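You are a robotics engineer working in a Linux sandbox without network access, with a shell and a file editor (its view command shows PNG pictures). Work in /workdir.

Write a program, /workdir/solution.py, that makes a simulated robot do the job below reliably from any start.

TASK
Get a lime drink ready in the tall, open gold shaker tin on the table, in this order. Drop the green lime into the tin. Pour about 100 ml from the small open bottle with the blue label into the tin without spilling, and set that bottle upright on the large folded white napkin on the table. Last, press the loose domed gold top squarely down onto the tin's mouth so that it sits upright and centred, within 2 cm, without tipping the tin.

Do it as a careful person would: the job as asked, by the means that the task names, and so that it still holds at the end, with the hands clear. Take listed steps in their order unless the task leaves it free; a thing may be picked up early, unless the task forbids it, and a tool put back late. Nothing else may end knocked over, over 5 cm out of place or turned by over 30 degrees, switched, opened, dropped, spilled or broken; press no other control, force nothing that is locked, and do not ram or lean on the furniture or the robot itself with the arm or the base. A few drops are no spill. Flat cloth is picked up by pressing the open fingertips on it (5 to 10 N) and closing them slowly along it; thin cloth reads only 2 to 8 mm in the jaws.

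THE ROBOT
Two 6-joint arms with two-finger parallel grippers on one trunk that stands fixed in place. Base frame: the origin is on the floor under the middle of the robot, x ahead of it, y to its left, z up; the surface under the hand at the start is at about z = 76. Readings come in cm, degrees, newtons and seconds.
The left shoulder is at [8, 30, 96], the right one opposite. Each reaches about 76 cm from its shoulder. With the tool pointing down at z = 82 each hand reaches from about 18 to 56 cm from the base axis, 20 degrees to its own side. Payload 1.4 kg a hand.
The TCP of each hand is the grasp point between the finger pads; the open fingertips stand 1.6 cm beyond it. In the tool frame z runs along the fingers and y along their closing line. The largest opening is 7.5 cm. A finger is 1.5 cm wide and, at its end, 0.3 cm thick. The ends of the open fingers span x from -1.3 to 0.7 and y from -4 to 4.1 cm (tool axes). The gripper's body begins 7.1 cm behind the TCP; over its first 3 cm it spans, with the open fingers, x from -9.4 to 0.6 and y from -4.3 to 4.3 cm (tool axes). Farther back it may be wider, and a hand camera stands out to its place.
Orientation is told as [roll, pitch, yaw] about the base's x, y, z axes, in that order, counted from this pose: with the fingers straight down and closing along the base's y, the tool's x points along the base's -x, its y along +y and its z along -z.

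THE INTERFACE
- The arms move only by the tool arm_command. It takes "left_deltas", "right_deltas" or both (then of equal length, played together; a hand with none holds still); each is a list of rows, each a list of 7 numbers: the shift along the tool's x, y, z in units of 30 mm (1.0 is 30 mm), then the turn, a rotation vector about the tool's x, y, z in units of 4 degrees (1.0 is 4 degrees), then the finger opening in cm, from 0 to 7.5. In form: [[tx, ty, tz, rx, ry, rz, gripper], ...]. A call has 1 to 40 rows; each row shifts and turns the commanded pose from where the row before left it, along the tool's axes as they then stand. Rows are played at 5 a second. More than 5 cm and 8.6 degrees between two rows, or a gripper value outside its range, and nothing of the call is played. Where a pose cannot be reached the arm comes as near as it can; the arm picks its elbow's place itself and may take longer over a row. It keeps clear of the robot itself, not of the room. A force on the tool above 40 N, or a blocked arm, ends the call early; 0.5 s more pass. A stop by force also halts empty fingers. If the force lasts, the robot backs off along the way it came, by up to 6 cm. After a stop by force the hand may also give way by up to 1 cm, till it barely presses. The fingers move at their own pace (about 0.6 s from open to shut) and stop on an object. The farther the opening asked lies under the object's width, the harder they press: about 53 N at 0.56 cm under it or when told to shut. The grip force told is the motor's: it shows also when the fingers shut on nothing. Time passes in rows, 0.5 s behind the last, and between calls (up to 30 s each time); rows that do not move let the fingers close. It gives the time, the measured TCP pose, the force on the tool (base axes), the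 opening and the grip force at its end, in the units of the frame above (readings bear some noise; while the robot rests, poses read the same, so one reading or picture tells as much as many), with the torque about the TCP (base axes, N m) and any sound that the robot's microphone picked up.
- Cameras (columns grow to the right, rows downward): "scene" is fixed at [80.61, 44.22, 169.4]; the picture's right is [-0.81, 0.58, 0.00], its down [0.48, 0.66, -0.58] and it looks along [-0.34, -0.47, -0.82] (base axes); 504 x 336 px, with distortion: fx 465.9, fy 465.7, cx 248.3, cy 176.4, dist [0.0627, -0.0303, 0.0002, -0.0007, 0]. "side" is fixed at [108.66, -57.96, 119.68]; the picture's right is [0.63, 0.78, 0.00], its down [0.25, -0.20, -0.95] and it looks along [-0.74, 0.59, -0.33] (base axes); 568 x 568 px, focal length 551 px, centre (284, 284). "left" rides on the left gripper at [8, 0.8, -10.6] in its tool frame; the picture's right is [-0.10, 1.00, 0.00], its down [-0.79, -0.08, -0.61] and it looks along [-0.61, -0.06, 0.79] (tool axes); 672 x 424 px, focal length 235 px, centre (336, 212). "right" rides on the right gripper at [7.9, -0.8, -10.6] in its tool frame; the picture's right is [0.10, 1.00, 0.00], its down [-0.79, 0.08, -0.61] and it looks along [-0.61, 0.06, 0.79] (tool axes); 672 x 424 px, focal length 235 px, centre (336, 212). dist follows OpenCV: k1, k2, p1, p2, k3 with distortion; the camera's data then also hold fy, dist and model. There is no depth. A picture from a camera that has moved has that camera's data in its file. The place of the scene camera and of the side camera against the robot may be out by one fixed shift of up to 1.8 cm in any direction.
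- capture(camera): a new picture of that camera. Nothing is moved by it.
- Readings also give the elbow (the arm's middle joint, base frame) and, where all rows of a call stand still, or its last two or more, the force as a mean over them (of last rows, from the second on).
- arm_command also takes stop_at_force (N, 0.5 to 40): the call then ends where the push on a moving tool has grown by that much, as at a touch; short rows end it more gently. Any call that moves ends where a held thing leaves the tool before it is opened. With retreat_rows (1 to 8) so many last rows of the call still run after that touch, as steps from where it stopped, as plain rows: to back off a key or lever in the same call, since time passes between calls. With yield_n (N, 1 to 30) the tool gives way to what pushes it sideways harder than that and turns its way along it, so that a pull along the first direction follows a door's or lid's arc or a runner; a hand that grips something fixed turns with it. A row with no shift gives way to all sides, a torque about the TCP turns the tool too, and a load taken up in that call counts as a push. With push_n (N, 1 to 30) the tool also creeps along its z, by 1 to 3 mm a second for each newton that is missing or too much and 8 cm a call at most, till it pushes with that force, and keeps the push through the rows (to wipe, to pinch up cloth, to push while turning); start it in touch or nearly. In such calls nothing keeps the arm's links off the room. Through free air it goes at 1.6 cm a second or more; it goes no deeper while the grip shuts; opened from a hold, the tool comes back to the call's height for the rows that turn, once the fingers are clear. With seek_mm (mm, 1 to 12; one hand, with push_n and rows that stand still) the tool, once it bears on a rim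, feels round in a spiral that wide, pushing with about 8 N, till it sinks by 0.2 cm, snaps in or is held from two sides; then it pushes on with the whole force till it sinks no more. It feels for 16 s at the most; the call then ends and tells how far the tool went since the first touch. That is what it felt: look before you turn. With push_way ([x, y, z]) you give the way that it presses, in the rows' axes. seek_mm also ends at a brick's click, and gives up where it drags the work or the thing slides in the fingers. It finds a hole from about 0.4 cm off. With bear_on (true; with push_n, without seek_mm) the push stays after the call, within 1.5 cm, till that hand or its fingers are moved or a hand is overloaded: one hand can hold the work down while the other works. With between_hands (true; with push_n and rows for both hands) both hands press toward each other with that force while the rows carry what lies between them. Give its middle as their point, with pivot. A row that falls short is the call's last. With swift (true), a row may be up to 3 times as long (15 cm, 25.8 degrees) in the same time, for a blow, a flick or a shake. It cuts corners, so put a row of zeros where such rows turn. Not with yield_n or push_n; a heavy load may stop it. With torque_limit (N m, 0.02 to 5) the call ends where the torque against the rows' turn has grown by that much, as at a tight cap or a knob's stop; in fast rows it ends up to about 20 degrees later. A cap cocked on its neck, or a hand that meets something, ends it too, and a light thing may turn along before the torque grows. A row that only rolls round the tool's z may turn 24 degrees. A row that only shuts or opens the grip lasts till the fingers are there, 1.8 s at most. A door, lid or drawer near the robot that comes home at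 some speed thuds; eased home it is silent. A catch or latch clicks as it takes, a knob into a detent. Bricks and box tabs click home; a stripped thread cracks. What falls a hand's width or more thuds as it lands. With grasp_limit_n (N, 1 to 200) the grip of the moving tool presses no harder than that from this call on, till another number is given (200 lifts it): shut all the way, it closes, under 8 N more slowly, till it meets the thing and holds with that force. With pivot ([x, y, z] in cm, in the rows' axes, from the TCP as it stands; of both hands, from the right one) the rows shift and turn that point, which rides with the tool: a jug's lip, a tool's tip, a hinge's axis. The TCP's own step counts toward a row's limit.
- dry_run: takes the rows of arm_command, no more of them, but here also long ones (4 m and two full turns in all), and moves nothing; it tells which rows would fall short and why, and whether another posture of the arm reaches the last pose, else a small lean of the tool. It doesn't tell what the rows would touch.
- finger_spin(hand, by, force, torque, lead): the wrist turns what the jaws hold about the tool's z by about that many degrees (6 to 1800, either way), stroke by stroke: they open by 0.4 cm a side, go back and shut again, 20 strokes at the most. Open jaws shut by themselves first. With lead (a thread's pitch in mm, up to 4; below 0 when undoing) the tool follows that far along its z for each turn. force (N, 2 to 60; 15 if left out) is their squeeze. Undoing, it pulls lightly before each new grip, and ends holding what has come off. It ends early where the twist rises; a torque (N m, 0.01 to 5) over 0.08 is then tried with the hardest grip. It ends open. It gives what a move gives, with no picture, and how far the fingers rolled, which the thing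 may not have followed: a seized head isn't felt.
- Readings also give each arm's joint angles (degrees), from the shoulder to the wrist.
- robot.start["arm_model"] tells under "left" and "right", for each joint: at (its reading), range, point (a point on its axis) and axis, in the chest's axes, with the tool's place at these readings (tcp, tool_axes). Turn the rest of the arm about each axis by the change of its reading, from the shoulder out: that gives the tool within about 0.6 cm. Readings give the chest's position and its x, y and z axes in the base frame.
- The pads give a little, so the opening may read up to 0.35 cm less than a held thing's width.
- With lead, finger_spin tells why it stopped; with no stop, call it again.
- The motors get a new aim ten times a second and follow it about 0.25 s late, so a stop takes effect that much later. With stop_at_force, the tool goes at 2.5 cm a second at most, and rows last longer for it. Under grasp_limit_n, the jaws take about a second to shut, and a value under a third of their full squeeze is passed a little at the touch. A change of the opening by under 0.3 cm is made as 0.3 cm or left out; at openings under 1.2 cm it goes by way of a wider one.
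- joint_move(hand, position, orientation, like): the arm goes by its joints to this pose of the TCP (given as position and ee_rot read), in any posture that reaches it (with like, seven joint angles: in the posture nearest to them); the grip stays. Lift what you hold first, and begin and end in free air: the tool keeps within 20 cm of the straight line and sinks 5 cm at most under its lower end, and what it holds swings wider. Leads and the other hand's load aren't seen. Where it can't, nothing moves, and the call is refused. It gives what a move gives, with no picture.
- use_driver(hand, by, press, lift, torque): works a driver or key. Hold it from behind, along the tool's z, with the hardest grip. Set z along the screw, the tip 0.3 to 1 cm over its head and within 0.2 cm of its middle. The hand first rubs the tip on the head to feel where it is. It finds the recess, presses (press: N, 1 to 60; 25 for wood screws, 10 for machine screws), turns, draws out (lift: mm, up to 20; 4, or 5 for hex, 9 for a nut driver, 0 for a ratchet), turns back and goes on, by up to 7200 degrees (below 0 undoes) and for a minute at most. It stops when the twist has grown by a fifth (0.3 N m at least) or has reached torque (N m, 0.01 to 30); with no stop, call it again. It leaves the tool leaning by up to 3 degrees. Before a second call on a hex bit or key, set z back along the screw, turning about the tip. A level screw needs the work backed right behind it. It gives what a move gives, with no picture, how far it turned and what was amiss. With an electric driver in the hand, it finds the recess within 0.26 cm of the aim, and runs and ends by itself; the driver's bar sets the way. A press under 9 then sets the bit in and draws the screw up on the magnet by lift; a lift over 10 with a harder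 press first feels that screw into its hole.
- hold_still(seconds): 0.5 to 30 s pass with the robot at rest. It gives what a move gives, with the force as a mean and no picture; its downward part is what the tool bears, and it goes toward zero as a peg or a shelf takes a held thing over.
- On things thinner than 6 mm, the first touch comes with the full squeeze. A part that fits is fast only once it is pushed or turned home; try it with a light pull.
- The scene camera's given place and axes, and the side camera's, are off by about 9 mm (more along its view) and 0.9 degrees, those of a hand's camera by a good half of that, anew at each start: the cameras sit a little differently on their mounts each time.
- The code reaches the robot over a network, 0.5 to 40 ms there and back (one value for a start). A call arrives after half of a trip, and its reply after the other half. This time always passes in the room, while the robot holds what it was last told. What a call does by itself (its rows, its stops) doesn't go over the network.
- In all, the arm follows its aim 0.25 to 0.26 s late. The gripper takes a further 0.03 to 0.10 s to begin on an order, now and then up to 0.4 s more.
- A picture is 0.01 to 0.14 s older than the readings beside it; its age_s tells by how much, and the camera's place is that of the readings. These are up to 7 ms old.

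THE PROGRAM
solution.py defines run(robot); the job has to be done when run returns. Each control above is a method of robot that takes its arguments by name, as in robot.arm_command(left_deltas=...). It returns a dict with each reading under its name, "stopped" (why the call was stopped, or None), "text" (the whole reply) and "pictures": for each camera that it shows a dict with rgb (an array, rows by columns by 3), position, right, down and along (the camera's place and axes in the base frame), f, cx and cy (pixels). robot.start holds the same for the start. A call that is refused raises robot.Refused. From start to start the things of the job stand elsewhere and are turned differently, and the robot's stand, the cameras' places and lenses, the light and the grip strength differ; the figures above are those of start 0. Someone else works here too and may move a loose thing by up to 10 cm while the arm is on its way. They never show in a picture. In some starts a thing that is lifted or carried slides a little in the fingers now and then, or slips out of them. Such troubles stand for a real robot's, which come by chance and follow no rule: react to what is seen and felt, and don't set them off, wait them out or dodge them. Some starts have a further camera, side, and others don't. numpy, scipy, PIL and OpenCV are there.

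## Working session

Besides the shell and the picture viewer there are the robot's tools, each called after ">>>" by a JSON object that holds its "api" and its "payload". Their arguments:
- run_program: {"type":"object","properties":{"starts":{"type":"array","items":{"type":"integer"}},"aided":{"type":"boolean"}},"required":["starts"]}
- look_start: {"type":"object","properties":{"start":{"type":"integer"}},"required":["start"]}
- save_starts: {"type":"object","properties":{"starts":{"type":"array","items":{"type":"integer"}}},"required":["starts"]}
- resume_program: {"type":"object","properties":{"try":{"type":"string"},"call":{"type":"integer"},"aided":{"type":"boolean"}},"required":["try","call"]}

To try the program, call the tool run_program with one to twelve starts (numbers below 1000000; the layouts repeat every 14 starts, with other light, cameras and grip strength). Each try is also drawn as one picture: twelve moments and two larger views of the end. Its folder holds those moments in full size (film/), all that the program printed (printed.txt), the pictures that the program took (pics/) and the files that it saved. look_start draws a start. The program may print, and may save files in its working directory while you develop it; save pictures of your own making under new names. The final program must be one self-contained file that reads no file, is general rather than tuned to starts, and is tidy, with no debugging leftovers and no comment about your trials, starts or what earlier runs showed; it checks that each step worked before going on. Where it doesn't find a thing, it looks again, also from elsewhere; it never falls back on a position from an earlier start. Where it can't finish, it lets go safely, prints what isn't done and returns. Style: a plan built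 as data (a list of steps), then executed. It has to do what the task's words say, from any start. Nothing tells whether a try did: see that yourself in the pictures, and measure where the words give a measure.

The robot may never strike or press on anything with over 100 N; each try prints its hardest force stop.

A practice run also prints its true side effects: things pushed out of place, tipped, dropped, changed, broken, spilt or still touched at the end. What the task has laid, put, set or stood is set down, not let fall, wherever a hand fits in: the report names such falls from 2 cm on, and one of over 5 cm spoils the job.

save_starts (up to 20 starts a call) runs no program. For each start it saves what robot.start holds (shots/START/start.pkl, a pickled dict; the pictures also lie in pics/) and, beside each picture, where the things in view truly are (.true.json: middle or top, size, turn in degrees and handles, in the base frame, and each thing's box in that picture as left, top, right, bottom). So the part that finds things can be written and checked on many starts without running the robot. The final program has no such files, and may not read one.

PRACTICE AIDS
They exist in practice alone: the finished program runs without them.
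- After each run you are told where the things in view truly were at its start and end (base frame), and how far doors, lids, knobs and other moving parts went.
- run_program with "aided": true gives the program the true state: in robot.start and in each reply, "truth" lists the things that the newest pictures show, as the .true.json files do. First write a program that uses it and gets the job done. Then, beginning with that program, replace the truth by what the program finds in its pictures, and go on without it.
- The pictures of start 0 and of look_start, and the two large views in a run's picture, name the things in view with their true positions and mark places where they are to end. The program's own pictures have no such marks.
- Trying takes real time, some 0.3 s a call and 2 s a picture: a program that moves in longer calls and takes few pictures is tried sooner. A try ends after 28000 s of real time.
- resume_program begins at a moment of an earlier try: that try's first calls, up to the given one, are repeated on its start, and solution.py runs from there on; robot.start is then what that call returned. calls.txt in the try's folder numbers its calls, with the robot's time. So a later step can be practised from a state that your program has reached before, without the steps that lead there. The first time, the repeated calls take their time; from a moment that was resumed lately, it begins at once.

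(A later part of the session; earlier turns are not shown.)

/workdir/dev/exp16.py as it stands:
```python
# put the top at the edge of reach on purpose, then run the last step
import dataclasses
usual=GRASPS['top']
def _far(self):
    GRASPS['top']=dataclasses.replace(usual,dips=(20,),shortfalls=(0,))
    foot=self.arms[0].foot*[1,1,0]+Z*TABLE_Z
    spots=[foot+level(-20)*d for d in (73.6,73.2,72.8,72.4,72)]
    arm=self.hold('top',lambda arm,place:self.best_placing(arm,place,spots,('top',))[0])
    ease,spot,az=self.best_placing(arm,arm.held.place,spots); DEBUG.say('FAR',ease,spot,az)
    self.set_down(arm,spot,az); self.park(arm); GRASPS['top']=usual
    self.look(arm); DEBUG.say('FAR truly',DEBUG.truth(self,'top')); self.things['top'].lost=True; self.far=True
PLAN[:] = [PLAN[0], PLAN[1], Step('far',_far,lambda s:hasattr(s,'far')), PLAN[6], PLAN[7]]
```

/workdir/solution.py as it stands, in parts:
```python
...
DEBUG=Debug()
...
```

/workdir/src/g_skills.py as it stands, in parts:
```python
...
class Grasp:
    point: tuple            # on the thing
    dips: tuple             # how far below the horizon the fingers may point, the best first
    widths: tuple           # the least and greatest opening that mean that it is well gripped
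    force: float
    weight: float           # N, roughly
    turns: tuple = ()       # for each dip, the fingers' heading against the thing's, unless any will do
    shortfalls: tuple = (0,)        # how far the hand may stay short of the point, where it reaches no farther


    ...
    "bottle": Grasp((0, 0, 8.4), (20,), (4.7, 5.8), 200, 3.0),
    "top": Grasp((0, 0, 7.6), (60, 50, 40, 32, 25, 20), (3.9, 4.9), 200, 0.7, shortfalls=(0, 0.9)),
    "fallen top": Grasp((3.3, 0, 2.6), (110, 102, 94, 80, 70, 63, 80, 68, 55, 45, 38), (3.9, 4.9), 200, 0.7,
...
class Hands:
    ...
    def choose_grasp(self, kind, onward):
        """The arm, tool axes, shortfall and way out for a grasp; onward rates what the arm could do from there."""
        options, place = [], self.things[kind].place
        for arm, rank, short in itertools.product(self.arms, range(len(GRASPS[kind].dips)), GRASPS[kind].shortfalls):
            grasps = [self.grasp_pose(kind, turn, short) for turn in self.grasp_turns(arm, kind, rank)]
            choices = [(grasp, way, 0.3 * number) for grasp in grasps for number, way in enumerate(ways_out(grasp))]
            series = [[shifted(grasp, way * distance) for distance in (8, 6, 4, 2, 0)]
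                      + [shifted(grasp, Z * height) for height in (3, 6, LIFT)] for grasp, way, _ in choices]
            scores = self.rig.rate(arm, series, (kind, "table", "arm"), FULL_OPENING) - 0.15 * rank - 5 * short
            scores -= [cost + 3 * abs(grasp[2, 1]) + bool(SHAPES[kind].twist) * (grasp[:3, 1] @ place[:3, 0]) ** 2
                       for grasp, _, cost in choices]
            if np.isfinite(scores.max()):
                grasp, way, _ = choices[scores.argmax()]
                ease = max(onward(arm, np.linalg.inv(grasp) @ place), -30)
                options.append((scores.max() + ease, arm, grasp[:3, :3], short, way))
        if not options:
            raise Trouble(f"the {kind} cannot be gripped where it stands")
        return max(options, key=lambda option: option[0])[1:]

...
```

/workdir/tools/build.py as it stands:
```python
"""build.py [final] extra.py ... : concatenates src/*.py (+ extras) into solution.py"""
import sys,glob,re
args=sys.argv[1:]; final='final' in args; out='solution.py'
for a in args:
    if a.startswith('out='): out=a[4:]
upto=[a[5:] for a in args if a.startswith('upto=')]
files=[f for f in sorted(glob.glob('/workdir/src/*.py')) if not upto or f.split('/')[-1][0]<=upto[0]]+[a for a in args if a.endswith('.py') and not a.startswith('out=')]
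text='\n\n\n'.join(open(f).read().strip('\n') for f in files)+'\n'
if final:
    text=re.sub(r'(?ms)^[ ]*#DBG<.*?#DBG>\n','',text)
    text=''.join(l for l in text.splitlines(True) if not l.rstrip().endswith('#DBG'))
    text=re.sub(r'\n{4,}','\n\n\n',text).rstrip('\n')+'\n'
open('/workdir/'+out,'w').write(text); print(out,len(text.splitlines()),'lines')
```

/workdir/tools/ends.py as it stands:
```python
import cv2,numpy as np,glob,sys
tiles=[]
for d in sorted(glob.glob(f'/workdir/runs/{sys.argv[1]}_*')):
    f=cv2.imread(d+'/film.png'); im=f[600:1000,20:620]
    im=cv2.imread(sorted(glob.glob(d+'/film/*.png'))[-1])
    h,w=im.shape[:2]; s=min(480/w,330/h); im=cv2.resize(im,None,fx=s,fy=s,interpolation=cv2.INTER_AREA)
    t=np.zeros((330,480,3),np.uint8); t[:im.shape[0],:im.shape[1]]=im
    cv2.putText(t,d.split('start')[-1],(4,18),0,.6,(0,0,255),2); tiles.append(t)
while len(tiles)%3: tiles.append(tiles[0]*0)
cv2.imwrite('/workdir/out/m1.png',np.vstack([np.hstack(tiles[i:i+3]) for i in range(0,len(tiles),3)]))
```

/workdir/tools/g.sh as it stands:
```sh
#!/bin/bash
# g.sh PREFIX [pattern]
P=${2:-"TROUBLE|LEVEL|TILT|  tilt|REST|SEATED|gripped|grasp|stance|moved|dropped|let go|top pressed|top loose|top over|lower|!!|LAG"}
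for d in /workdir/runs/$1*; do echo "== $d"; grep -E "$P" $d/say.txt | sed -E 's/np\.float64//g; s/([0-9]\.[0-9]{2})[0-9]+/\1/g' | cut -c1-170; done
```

```bash
cd /workdir && tools/g.sh 052 "TROUBLE|grasp|gripped|SEATED|FAR|LAG|!!|top loose"
```

```text
== /workdir/runs/052_start21
[ 37.2] grasp top left -50 20 0 [-0.64  0.76  0.12]
[ 59.6] gripped top 4.49 off centre [-0.01  0.11 -0.04] square -0.14
[ 62.7] FAR 0.10 [75.16  4.82 76.  ] -20.0
[ 86.5] FAR truly ([75.6, 5.0, 80.6], 0, [76.0, 85.3])
[120.9] grasp top left -20 20 0.9 [-0.4   0.14  0.91]
[143.3] gripped top 4.51 off centre [-0.2   0.05  0.85] square 0.09
[153.7] LAG restated [ 0.15 -0.01  0.8  -0.58 -0.09 -0.05]
[190.3] top loose [ 0.33 -0.26 -0.08] 1.57 ([44.9, 0.5, 93.8], 0, [89.2, 98.4])
[217.5] SEATED 2 [-0.12  0.11 -0.04] 0.33 ([44.9, 0.4, 93.8], 0, [89.2, 98.4]) ([44.9, 0.5, 83.1], 0, [76.0, 90.2])
== /workdir/runs/052_start49
[ 37.8] grasp top left -50 20 0 [-0.64  0.76  0.12]
[ 59.3] gripped top 4.51 off centre [-0.18  0.04  0.08] square -0.27
[ 62.2] FAR 0.16 [75.16  4.83 76.  ] -5.0
[ 89.0] FAR truly ([75.3, 4.5, 80.6], 0, [76.0, 85.3])
[124.9] grasp top left -20 20 0.9 [-0.4   0.14  0.91]
[148.1] gripped top 4.54 off centre [-0.19 -0.02  0.81] square 0.11
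[195.2] top loose [ 0.02  0.07 -0.03] 1.18 ([44.7, 0.6, 93.8], 0, [89.2, 98.4])
[222.7] SEATED 2 [-0.09  0.05 -0.02] 0.24 ([44.7, 0.6, 93.8], 0, [89.2, 98.4]) ([44.9, 0.5, 83.1], 0, [76.0, 90.2])
== /workdir/runs/052_start5005
[ 37.4] grasp top left -50 20 0 [-0.64  0.76  0.12]
[ 59.1] gripped top 4.49 off centre [-0.06 -0.04  0.02] square -0.2
[ 62.3] FAR 0.16 [75.17  4.83 76.  ] -5.0
[ 87.3] FAR truly ([74.8, 4.9, 80.6], 0, [76.0, 85.3])
[119.4] LAG restated [ 0.2  -0.08  0.65 -0.48 -0.35  0.19]
[123.8] grasp top left -20 20 0 [-0.4   0.14  0.91]
[147.6] gripped top 4.56 off centre [ 0.06 -0.07 -0.03] square 0.24
[206.2] top loose [-0.04 -0.05 -0.08] 0.69 ([44.8, 0.5, 93.8], 0, [89.2, 98.4])
[230.5] SEATED 2 [-0.14 -0.   -0.04] 0.37 ([44.8, 0.5, 93.8], 0, [89.2, 98.4]) ([44.9, 0.5, 83.1], 0, [76.0, 90.2])
== /workdir/runs/052_start7
[ 37.0] grasp top left -50 20 0 [-0.64  0.76  0.12]
[ 58.9] gripped top 4.5 off centre [-0.08 -0.02  0.05] square 0.01
[ 61.8] FAR 0.16 [75.17  4.84 76.  ] -5.0
[ 85.3] FAR truly ([74.6, 5.1, 80.6], 0, [76.0, 85.3])
[115.6] grasp top left -20 20 0 [-0.4   0.14  0.91]
[139.1] gripped top 4.55 off centre [-0.08 -0.12 -0.07] square 0.13
[181.8] top loose [-0.02 -0.02 -0.11] 0.92 ([44.8, 0.5, 93.8], 0, [89.2, 98.4])
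[208.3] SEATED 2 [-0.   -0.08 -0.07] 0.33 ([44.8, 0.5, 93.8], 0, [89.2, 98.4]) ([44.9, 0.5, 83.1], 0, [76.0, 90.2])
```

```bash
cd /workdir && python3 - <<'E'
import sys; sys.path.insert(0,'tools'); from ed import *
sub('g_skills.py','''    shortfalls: tuple = (0,)        # how far the hand may stay short of the point, where it reaches no farther''','''    shorts: tuple = (0,)    # how far the hand may stay short of the point, where it reaches no farther''')
sub('g_skills.py','shortfalls=(0, 0.9)','shorts=(0, 0.9)')
sub('g_skills.py','GRASPS[kind].shortfalls','GRASPS[kind].shorts')
sub('g_skills.py','"""The arm, tool axes, shortfall and way out for a grasp; onward rates what the arm could do from there."""','"""The arm, its axes, how far it stays short and its way out; onward rates what it could then do."""')
E
sed -i 's/shortfalls/shorts/' dev/exp16.py
export OMP_NUM_THREADS=1; (python3 dev/sim.py 0 "[0,1]" "range(14)"; python3 dev/sim.py 1 "[1,2,3]" "range(14)") 2>&1 | cut -c1-300
```

```text
28 tried 0 failed
42 tried 0 failed
```

```bash
cd /workdir && export OMP_NUM_THREADS=1; python3 dev/far.py "[1,4]" "range(-60,61,30)" "d>68" 2>&1 | cut -c1-260; python3 tools/build.py final && awk 'length>122' solution.py | wc -l; grep -c "DBG\|DEBUG" solution.py; python3 -m pyflakes solution.py 2>&1 | head; md5sum solution.py; tail -32 solution.py
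```

```text
15 cases
(0, 'tin', -30, [71.0, -0.0], 71.5, False) 9 TROUBLE press the top onto the tin the tin is out of the left arm's reach | GAVE UP held=[None, None]
(12, 'tin', -30, [73.0, -5.0], 71.0, False) 9 TROUBLE press the top onto the tin the tin is out of the left arm's reach | TROUBLE press the top onto the tin the tin is out of the right arm's reach | GAVE UP held=[None, None]
(12, 'tin', 0, [74.0, -0.0], 74.1, False) 10 TROUBLE stand the bottle on the napkin the napkin is out of the left arm's reach | TROUBLE press the top onto the tin the tin is out of the left arm's reach | TROUBLE press the top onto the tin the tin is out of the
(12, 'tin', 30, [73.0, 5.0], 71.2, False) 10 TROUBLE stand the bottle on the napkin the napkin is out of the left arm's reach | TROUBLE press the top onto the tin the tin is out of the left arm's reach | TROUBLE press the top onto the tin the tin is out of the
15 tried 4 failed
solution.py 1815 lines
0
0
python3.13: No module named pyflakes
47cc2da34576b5ada1135cfd0dec42a6  solution.py
    Step("press the top onto the tin", Bartender.press_top, Bartender.top_on, Bartender.look_at_top),
    Step("bring the hands clear", Bartender.clear_hands, Bartender.parked),
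]


def carry_out(step, job):
    """Try a step till it is seen to have worked; tells whether it has."""
    for setbacks in range(TRIES):
        job.rig.setbacks = setbacks
        try:
            if not step.done(job):
                step.act(job)
            if step.look:
                step.look(job)
            if step.done(job):
                return True
            raise Trouble("it did not work out")
        except (Trouble, np.linalg.LinAlgError, job.rig.robot.Refused) as trouble:
            print(f"Could not yet {step.goal}: {trouble}.")
            job.recover()
    return False


def run(robot):
    job, undone = Bartender(robot), list(PLAN)
    while undone and carry_out(undone[0], job):
        undone.pop(0)
    if undone:
        job.give_up()
        if undone[-1].done(job):
            undone.pop()
    print(f"Not done: {'; '.join(step.goal for step in undone)}." if undone else "The drink is ready.")
```

>>> {"api": "run_program", "payload": {"starts": [7000,7001,7002,7003,7004,7005,7006,7007,7008,7009,7010,7012]}}

```text
start 7000: the program ran to its end; ended at 334 s after 219 calls; force stops 0; side effects: none; picture: runs/053_start7000/film.png
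truly, at the start (base frame, cm): lime middle [51.0, 6.4, 78.3], turned 76.0 degrees; cocktail shaker middle [62.5, 4.5, 83.1], turned 108.0 degrees; soda water bottle middle [48.7, -12.5, 84.1], turned 171.0 degrees; folded napkin middle [64.0, -15.0, 76.3], turned -90.0 degrees; shaker top middle [44.0, 29.8, 80.6], turned -12.0 degrees; dip dish middle [67.0, -31.0, 78.0], turned -90.0 degrees; record brush middle [69.0, 35.0, 77.1], turned -98.0 degrees; tumbler middle [68.0, -46.0, 80.6], turned -90.0 degrees; coaster middle [69.0, 49.0, 76.3], turned -80.0 degrees; wine glass middle [81.0, -41.0, 86.2], turned -90.0 degrees; coaster middle [69.0, 61.0, 76.3], turned -90.0 degrees
truly, at the end (base frame, cm): lime middle [62.6, 4.5, 79.0], turned 91.0 degrees; cocktail shaker middle [62.4, 4.5, 83.1], turned 108.0 degrees; soda water bottle middle [63.2, -15.2, 84.7], turned 163.0 degrees; folded napkin middle [64.0, -15.0, 76.3], turned -90.0 degrees; shaker top middle [62.5, 4.5, 93.8], turned -36.0 degrees
truly, parts that move: middle table drawer slides from 0 (shut) to 330 (open) mm: 0 at the start, 0 to 0 on the way, 0 at the end
About 96 of 168 ml have been poured.
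The drink is ready.

start 7001: the program ran to its end; ended at 327 s after 209 calls; force stops 0; side effects: none; picture: runs/053_start7001/film.png
truly, at the start (base frame, cm): lime middle [34.3, 17.2, 78.3], turned -102.0 degrees; cocktail shaker middle [43.4, -4.8, 83.1], turned 151.0 degrees; soda water bottle middle [32.1, -24.5, 84.1], turned 22.0 degrees; folded napkin middle [65.0, -7.2, 76.3], turned 102.0 degrees; shaker top middle [48.9, 22.8, 80.6], turned -60.0 degrees; dip dish middle [62.0, -36.0, 78.0], turned -90.0 degrees; record brush middle [64.0, 30.0, 77.1], turned -98.0 degrees; coaster middle [64.0, 44.0, 76.3], turned -80.0 degrees; tumbler middle [63.0, -51.0, 80.6], turned -90.0 degrees; coaster middle [64.0, 56.0, 76.3], turned -90.0 degrees; wine glass middle [76.0, -46.0, 86.2], turned -90.0 degrees; foil capsule middle [76.9, -17.9, 97.9], turned 90.0 degrees; screw cap middle [77.1, -10.3, 90.0], turned 90.0 degrees; whisky bottle middle [83.5, 26.5, 91.1], turned -102.0 degrees; whisky bottle middle [83.0, 38.5, 94.3], turned -80.0 degrees
truly, at the end (base frame, cm): lime middle [43.4, -4.9, 79.6], turned -54.0 degrees; cocktail shaker middle [43.4, -4.8, 83.1], turned 151.0 degrees; soda water bottle middle [64.4, -7.4, 84.7], turned -9.0 degrees; folded napkin middle [65.0, -7.2, 76.3], turned 102.0 degrees; shaker top middle [43.4, -4.9, 93.8], turned -91.0 degrees; screw cap middle [76.2, -17.9, 112.7], turned 90.0 degrees
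About 101 of 176 ml have been poured.
The drink is ready.

start 7002: the program ran to its end; ended at 413 s after 269 calls; force stops 0; side effects: none; picture: runs/053_start7002/film.png
truly, at the start (base frame, cm): lime middle [48.1, 10.6, 78.3], turned 39.0 degrees; cocktail shaker middle [42.9, -6.3, 83.1], turned -60.0 degrees; soda water bottle middle [35.4, -18.2, 84.1], turned -72.0 degrees; folded napkin middle [63.0, -15.3, 76.3], turned -70.0 degrees; shaker top middle [44.4, 21.7, 80.6], turned -83.0 degrees; dip dish middle [62.0, -41.0, 78.0], turned -90.0 degrees; record brush middle [64.0, 25.0, 77.1], turned -98.0 degrees; coaster middle [64.0, 39.0, 76.3], turned -80.0 degrees; coaster middle [64.0, 51.0, 76.3], turned -90.0 degrees; tumbler middle [63.0, -56.0, 80.6], turned -90.0 degrees; left table drawer middle [51.3, 53.7, 63.9], slid to 0.0 (shut 0.0, open 33.0); middle table drawer middle [51.3, -5.0, 63.9], slid to 0.0 (shut 0.0, open 33.0); foil capsule middle [76.9, -22.9, 97.9], turned 90.0 degrees; screw cap middle [77.1, -15.3, 90.0], turned 90.0 degrees; wine glass middle [76.0, -51.0, 86.2], turned -90.0 degrees; screw cap middle [76.2, -7.6, 97.5], turned 90.0 degrees
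truly, at the end (base frame, cm): lime middle [42.7, -5.9, 79.3], turned 16.0 degrees; cocktail shaker middle [42.9, -6.3, 83.1], turned -59.0 degrees; soda water bottle middle [62.4, -15.3, 84.7], turned -120.0 degrees; folded napkin middle [63.0, -15.3, 76.3], turned -70.0 degrees; shaker top middle [42.9, -6.4, 93.8], turned -93.0 degrees; screw cap middle [76.2, -22.9, 112.7], turned 90.0 degrees
truly, parts that move: left table drawer slides from 0 (shut) to 330 (open) mm: 0 at the start, 0 to 0 on the way, 0 at the end; middle table drawer slides from 0 (shut) to 330 (open) mm: 0 at the start, 0 to 0 on the way, 0 at the end
About 98 of 157 ml have been poured.
Could not yet press the top onto the tin: the top is no longer where it was.
Could not yet press the top onto the tin: stopped in row 7 (left hand): the held thing left the tool; the commanded pose is now the measured one.
The drink is ready.

start 7003: the program ran to its end; ended at 324 s after 210 calls; force stops 0; side effects: none; picture: runs/053_start7003/film.png
truly, at the start (base frame, cm): lime middle [34.5, -2.9, 78.3], turned -127.0 degrees; cocktail shaker middle [51.3, -0.1, 83.1], turned 19.0 degrees; soda water bottle middle [41.5, -19.2, 84.1], turned -164.0 degrees; folded napkin middle [69.2, -16.1, 76.3], turned 85.0 degrees; shaker top middle [50.4, 22.4, 80.6], turned 180.0 degrees; dip dish middle [62.0, -36.0, 78.0], turned -90.0 degrees; record brush middle [64.0, 30.0, 77.1], turned -98.0 degrees; coaster middle [64.0, 44.0, 76.3], turned -80.0 degrees; tumbler middle [63.0, -51.0, 80.6], turned -90.0 degrees; coaster middle [64.0, 56.0, 76.3], turned -90.0 degrees; left table drawer middle [51.3, 58.7, 63.9], slid to 0.0 (shut 0.0, open 33.0); right table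 drawer middle [51.3, -58.7, 63.9], slid to 0.0 (shut 0.0, open 33.0); foil capsule middle [76.9, -17.9, 97.9], turned 90.0 degrees; wine glass middle [76.0, -46.0, 86.2], turned -90.0 degrees; middle table drawer middle [51.3, 0.0, 63.9], slid to 0.0 (shut 0.0, open 33.0); screw cap middle [77.1, -10.3, 90.0], turned 90.0 degrees
truly, at the end (base frame, cm): lime middle [51.3, -0.2, 79.8], turned -145.0 degrees; cocktail shaker middle [51.3, -0.1, 83.1], turned 19.0 degrees; soda water bottle middle [68.6, -16.5, 84.7], turned 156.0 degrees; folded napkin middle [69.2, -16.1, 76.3], turned 85.0 degrees; shaker top middle [51.3, -0.2, 93.8], turned 156.0 degrees; screw cap middle [76.2, -17.9, 112.7], turned 90.0 degrees
truly, parts that move: left table drawer slides from 0 (shut) to 330 (open) mm: 0 at the start, 0 to 0 on the way, 0 at the end; right table drawer slides from 0 (shut) to 330 (open) mm: 0 at the start, 0 to 0 on the way, 0 at the end; middle table drawer slides from 0 (shut) to 330 (open) mm: 0 at the start, 0 to 0 on the way, 0 at the end
About 105 of 160 ml have been poured.
The drink is ready.

start 7004: the program ran to its end; ended at 384 s after 255 calls; force stops 0; side effects: none; picture: runs/053_start7004/film.png
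truly, at the start (base frame, cm): lime middle [47.3, 15.7, 78.3], turned -131.0 degrees; cocktail shaker middle [48.0, -4.9, 83.1], turned -146.0 degrees; soda water bottle middle [44.0, -20.9, 84.1], turned 54.0 degrees; folded napkin middle [77.0, -18.6, 76.3], turned -161.0 degrees; shaker top middle [60.0, 10.7, 80.6], turned -174.0 degrees; dip dish middle [72.0, -41.0, 78.0], turned -90.0 degrees; record brush middle [74.0, 25.0, 77.1], turned -98.0 degrees; coaster middle [74.0, 39.0, 76.3], turned -80.0 degrees; middle table drawer middle [61.3, -5.0, 63.9], slid to 0.0 (shut 0.0, open 33.0); coaster middle [74.0, 51.0, 76.3], turned -90.0 degrees; tumbler middle [73.0, -56.0, 80.6], turned -90.0 degrees
truly, at the end (base frame, cm): lime middle [45.6, -0.5, 79.6], turned 149.0 degrees; cocktail shaker middle [45.6, -0.4, 83.1], turned -145.0 degrees; soda water bottle middle [73.3, -19.2, 84.7], turned 52.0 degrees; folded napkin middle [77.0, -18.6, 76.3], turned -160.0 degrees; shaker top middle [45.7, -0.5, 93.8], turned 163.0 degrees
truly, parts that move: middle table drawer slides from 0 (shut) to 330 (open) mm: 0 at the start, 0 to 0 on the way, 0 at the end; left table drawer slides from 0 (shut) to 330 (open) mm: 0 at the start, 0 to 0 on the way, 0 at the end
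Could not yet pour 100 ml into the tin: stopped in row 7 (right hand): the held thing left the tool; the commanded pose is now the measured one.
About 100 of 150 ml have been poured.
The drink is ready.

start 7005: the program ran to its end; ended at 347 s after 219 calls; force stops 0; side effects: none; picture: runs/053_start7005/film.png
truly, at the start (base frame, cm): lime middle [41.1, -1.5, 78.3], turned 95.0 degrees; cocktail shaker middle [59.3, 4.1, 83.1], turned -19.0 degrees; soda water bottle middle [52.2, -25.5, 84.1], turned 156.0 degrees; folded napkin middle [72.8, -14.3, 76.3], turned 109.0 degrees; shaker top middle [49.4, 23.8, 80.6], turned -28.0 degrees; dip dish middle [72.0, -36.0, 78.0], turned -90.0 degrees; record brush middle [74.0, 30.0, 77.1], turned -98.0 degrees; coaster middle [74.0, 44.0, 76.3], turned -80.0 degrees; tumbler middle [73.0, -51.0, 80.6], turned -90.0 degrees; coaster middle [74.0, 56.0, 76.3], turned -90.0 degrees
truly, at the end (base frame, cm): lime middle [59.3, 4.1, 79.6], turned 45.0 degrees; cocktail shaker middle [59.3, 4.1, 83.1], turned -19.0 degrees; soda water bottle middle [71.7, -14.8, 84.7], turned 177.0 degrees; folded napkin middle [72.8, -14.3, 76.3], turned 109.0 degrees; shaker top middle [59.3, 4.0, 93.8], turned -46.0 degrees
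truly, parts that move: middle table drawer slides from 0 (shut) to 330 (open) mm: 0 at the start, 0 to 0 on the way, 0 at the end; right table drawer slides from 0 (shut) to 330 (open) mm: 0 at the start, 0 to 0 on the way, 0 at the end; left table drawer slides from 0 (shut) to 330 (open) mm: 0 at the start, 0 to 0 on the way, 0 at the end
About 101 of 194 ml have been poured.
The drink is ready.

start 7006: the program ran to its end; ended at 323 s after 204 calls; force stops 0; side effects: none; picture: runs/053_start7006/film.png
truly, at the start (base frame, cm): lime middle [43.6, 9.6, 78.3], turned 62.0 degrees; cocktail shaker middle [45.1, -11.6, 83.1], turned 1.0 degrees; soda water bottle middle [55.7, -10.6, 84.1], turned -56.0 degrees; folded napkin middle [76.6, -17.2, 76.3], turned 11.0 degrees; shaker top middle [56.3, 19.4, 80.6], turned 120.0 degrees; dip dish middle [72.0, -41.0, 78.0], turned -90.0 degrees; record brush middle [74.0, 25.0, 77.1], turned -98.0 degrees; coaster middle [74.0, 39.0, 76.3], turned -80.0 degrees; coaster middle [74.0, 51.0, 76.3], turned -90.0 degrees; tumbler middle [73.0, -56.0, 80.6], turned -90.0 degrees
truly, at the end (base frame, cm): lime middle [45.2, -11.6, 79.7], turned -38.0 degrees; cocktail shaker middle [45.1, -11.7, 83.1], turned 1.0 degrees; soda water bottle middle [75.5, -17.6, 84.7], turned -132.0 degrees; folded napkin middle [76.6, -17.2, 76.3], turned 11.0 degrees; shaker top middle [45.2, -11.8, 93.8], turned 100.0 degrees
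truly, parts that move: middle table drawer slides from 0 (shut) to 330 (open) mm: 0 at the start, 0 to 0 on the way, 0 at the end
About 103 of 188 ml have been poured.
The drink is ready.

start 7007: the program ran to its end; ended at 329 s after 215 calls; force stops 0; side effects: none; picture: runs/053_start7007/film.png
truly, at the start (base frame, cm): lime middle [50.9, 13.1, 78.3], turned -98.0 degrees; cocktail shaker middle [44.9, 0.5, 83.1], turned -84.0 degrees; soda water bottle middle [51.2, -24.8, 84.1], turned 70.0 degrees; folded napkin middle [70.4, -10.9, 76.3], turned 62.0 degrees; shaker top middle [65.3, 8.6, 80.6], turned -88.0 degrees; dip dish middle [67.0, -36.0, 78.0], turned -90.0 degrees; record brush middle [69.0, 30.0, 77.1], turned -98.0 degrees; coaster middle [69.0, 44.0, 76.3], turned -80.0 degrees; tumbler middle [68.0, -51.0, 80.6], turned -90.0 degrees; coaster middle [69.0, 56.0, 76.3], turned -90.0 degrees; wine glass middle [81.0, -46.0, 86.2], turned -90.0 degrees; foil capsule middle [81.9, -17.9, 97.9], turned 90.0 degrees
truly, at the end (base frame, cm): lime middle [44.8, 0.4, 79.5], turned -101.0 degrees; cocktail shaker middle [44.8, 0.5, 83.1], turned -84.0 degrees; soda water bottle middle [69.6, -11.0, 84.7], turned 79.0 degrees; folded napkin middle [70.4, -10.9, 76.3], turned 62.0 degrees; shaker top middle [44.9, 0.4, 93.8], turned -117.0 degrees
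About 99 of 175 ml have been poured.
Could not yet press the top onto the tin: the top is no longer where it was.
The drink is ready.

start 7008: the program ran to its end; ended at 342 s after 222 calls; force stops 0; side effects: none; picture: runs/053_start7008/film.png
truly, at the start (base frame, cm): lime middle [42.8, 4.9, 78.3], turned 28.0 degrees; cocktail shaker middle [52.0, 5.0, 83.1], turned -90.0 degrees; soda water bottle middle [42.1, -16.6, 84.1], turned 48.0 degrees; folded napkin middle [70.5, -3.1, 76.3], turned -164.0 degrees; shaker top middle [53.4, 26.3, 80.6], turned -127.0 degrees; dip dish middle [67.0, -31.0, 78.0], turned -90.0 degrees; record brush middle [69.0, 35.0, 77.1], turned -98.0 degrees; tumbler middle [68.0, -46.0, 80.6], turned -90.0 degrees; wine glass middle [81.0, -41.0, 86.2], turned -90.0 degrees; coaster middle [69.0, 61.0, 76.3], turned -90.0 degrees
truly, at the end (base frame, cm): lime middle [52.0, 5.2, 79.7], turned 25.0 degrees; cocktail shaker middle [52.1, 5.0, 83.1], turned -90.0 degrees; soda water bottle middle [69.3, -3.6, 84.7], turned 41.0 degrees; folded napkin middle [70.5, -3.1, 76.3], turned -164.0 degrees; shaker top middle [52.1, 4.9, 93.8], turned -150.0 degrees
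truly, parts that move: middle table drawer slides from 0 (shut) to 330 (open) mm: 0 at the start, 0 to 0 on the way, 0 at the end
About 97 of 174 ml have been poured.
The drink is ready.

start 7009: the program ran to its end; ended at 348 s after 222 calls; force stops 0; side effects: none; picture: runs/053_start7009/film.png
truly, at the start (base frame, cm): lime middle [48.7, 18.7, 78.3], turned -115.0 degrees; cocktail shaker middle [54.8, -2.7, 83.1], turned 158.0 degrees; soda water bottle middle [44.9, -18.0, 84.1], turned -142.0 degrees; folded napkin middle [74.2, -13.9, 76.3], turned 125.0 degrees; shaker top middle [62.0, 14.1, 80.6], turned 2.0 degrees; dip dish middle [72.0, -36.0, 78.0], turned -90.0 degrees; record brush middle [74.0, 30.0, 77.1], turned -98.0 degrees; coaster middle [74.0, 44.0, 76.3], turned -80.0 degrees; tumbler middle [73.0, -51.0, 80.6], turned -90.0 degrees; left table drawer middle [61.3, 58.7, 63.9], slid to 0.0 (shut 0.0, open 33.0); middle table drawer middle [61.3, 0.0, 63.9], slid to 0.0 (shut 0.0, open 33.0); coaster middle [74.0, 56.0, 76.3], turned -90.0 degrees
truly, at the end (base frame, cm): lime middle [49.0, -2.7, 79.5], turned -74.0 degrees; cocktail shaker middle [49.4, -2.6, 83.1], turned 153.0 degrees; soda water bottle middle [73.2, -13.8, 84.7], turned -146.0 degrees; folded napkin middle [74.2, -13.9, 76.3], turned 125.0 degrees; shaker top middle [49.4, -2.7, 93.8], turned -19.0 degrees
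truly, parts that move: left table drawer slides from 0 (shut) to 330 (open) mm: 0 at the start, 0 to 0 on the way, 0 at the end; middle table drawer slides from 0 (shut) to 330 (open) mm: 0 at the start, 0 to 0 on the way, 0 at the end
About 102 of 170 ml have been poured.
The drink is ready.

start 7010: the program ran to its end; ended at 327 s after 210 calls; force stops 0; side effects: none; picture: runs/053_start7010/film.png
truly, at the start (base frame, cm): lime middle [42.8, 10.6, 78.3], turned 100.0 degrees; cocktail shaker middle [46.1, -9.0, 83.1], turned 79.0 degrees; soda water bottle middle [46.1, -24.6, 84.1], turned 159.0 degrees; folded napkin middle [68.6, -16.6, 76.3], turned -133.0 degrees; shaker top middle [57.7, 7.8, 80.6], turned -123.0 degrees; record brush middle [69.0, 25.0, 77.1], turned -98.0 degrees; coaster middle [69.0, 39.0, 76.3], turned -80.0 degrees; coaster middle [69.0, 51.0, 76.3], turned -90.0 degrees; dip dish middle [67.0, -41.0, 78.0], turned -90.0 degrees; middle table drawer middle [56.3, -5.0, 63.9], slid to 0.0 (shut 0.0, open 33.0)
truly, at the end (base frame, cm): lime middle [46.1, -9.0, 79.4], turned 171.0 degrees; cocktail shaker middle [46.1, -9.0, 83.1], turned 79.0 degrees; soda water bottle middle [67.6, -16.8, 84.7], turned 164.0 degrees; folded napkin middle [68.6, -16.6, 76.3], turned -133.0 degrees; shaker top middle [46.2, -9.0, 93.8], turned -144.0 degrees
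truly, parts that move: middle table drawer slides from 0 (shut) to 330 (open) mm: 0 at the start, 0 to 0 on the way, 0 at the end
About 99 of 203 ml have been poured.
The drink is ready.

start 7012: the program ran to its end; ended at 353 s after 221 calls; force stops 0; side effects: none; picture: runs/053_start7012/film.png
truly, at the start (base frame, cm): lime middle [47.6, 23.5, 78.3], turned 35.0 degrees; cocktail shaker middle [63.9, -0.4, 83.1], turned -165.0 degrees; soda water bottle middle [49.5, -4.2, 84.1], turned 161.0 degrees; folded napkin middle [69.0, -20.0, 76.3], turned -90.0 degrees; shaker top middle [66.0, 14.2, 80.6], turned 142.0 degrees; dip dish middle [72.0, -36.0, 78.0], turned -90.0 degrees; record brush middle [74.0, 30.0, 77.1], turned -98.0 degrees; coaster middle [74.0, 44.0, 76.3], turned -80.0 degrees; tumbler middle [73.0, -51.0, 80.6], turned -90.0 degrees; coaster middle [74.0, 56.0, 76.3], turned -90.0 degrees
truly, at the end (base frame, cm): lime middle [63.9, -0.5, 79.6], turned -22.0 degrees; cocktail shaker middle [63.9, -0.4, 83.1], turned -165.0 degrees; soda water bottle middle [68.9, -19.8, 84.7], turned 144.0 degrees; folded napkin middle [69.0, -20.0, 76.3], turned -90.0 degrees; shaker top middle [63.8, -0.5, 93.8], turned 133.0 degrees
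truly, parts that move: middle table drawer slides from 0 (shut) to 330 (open) mm: 0 at the start, 0 to 0 on the way, 0 at the end; left table drawer slides from 0 (shut) to 330 (open) mm: 0 at the start, 0 to 0 on the way, 0 at the end
About 109 of 163 ml have been poured.
The drink is ready.
```

```bash
cd /workdir && cp solution.py out/final_47cc2d.py && rm -rf src_bak5 && cp -r src src_bak5 && python3 tools/ends.py 053 && python3 - <<'E'
import cv2,glob,numpy as np
rows=[]
for s in (7004,7009):
    im=cv2.imread('runs/053_start%d/film.png'%s); rows.append(im[:600])
cv2.imwrite('out/m2.png',np.vstack(rows))
E
```

```text
(no output)
```

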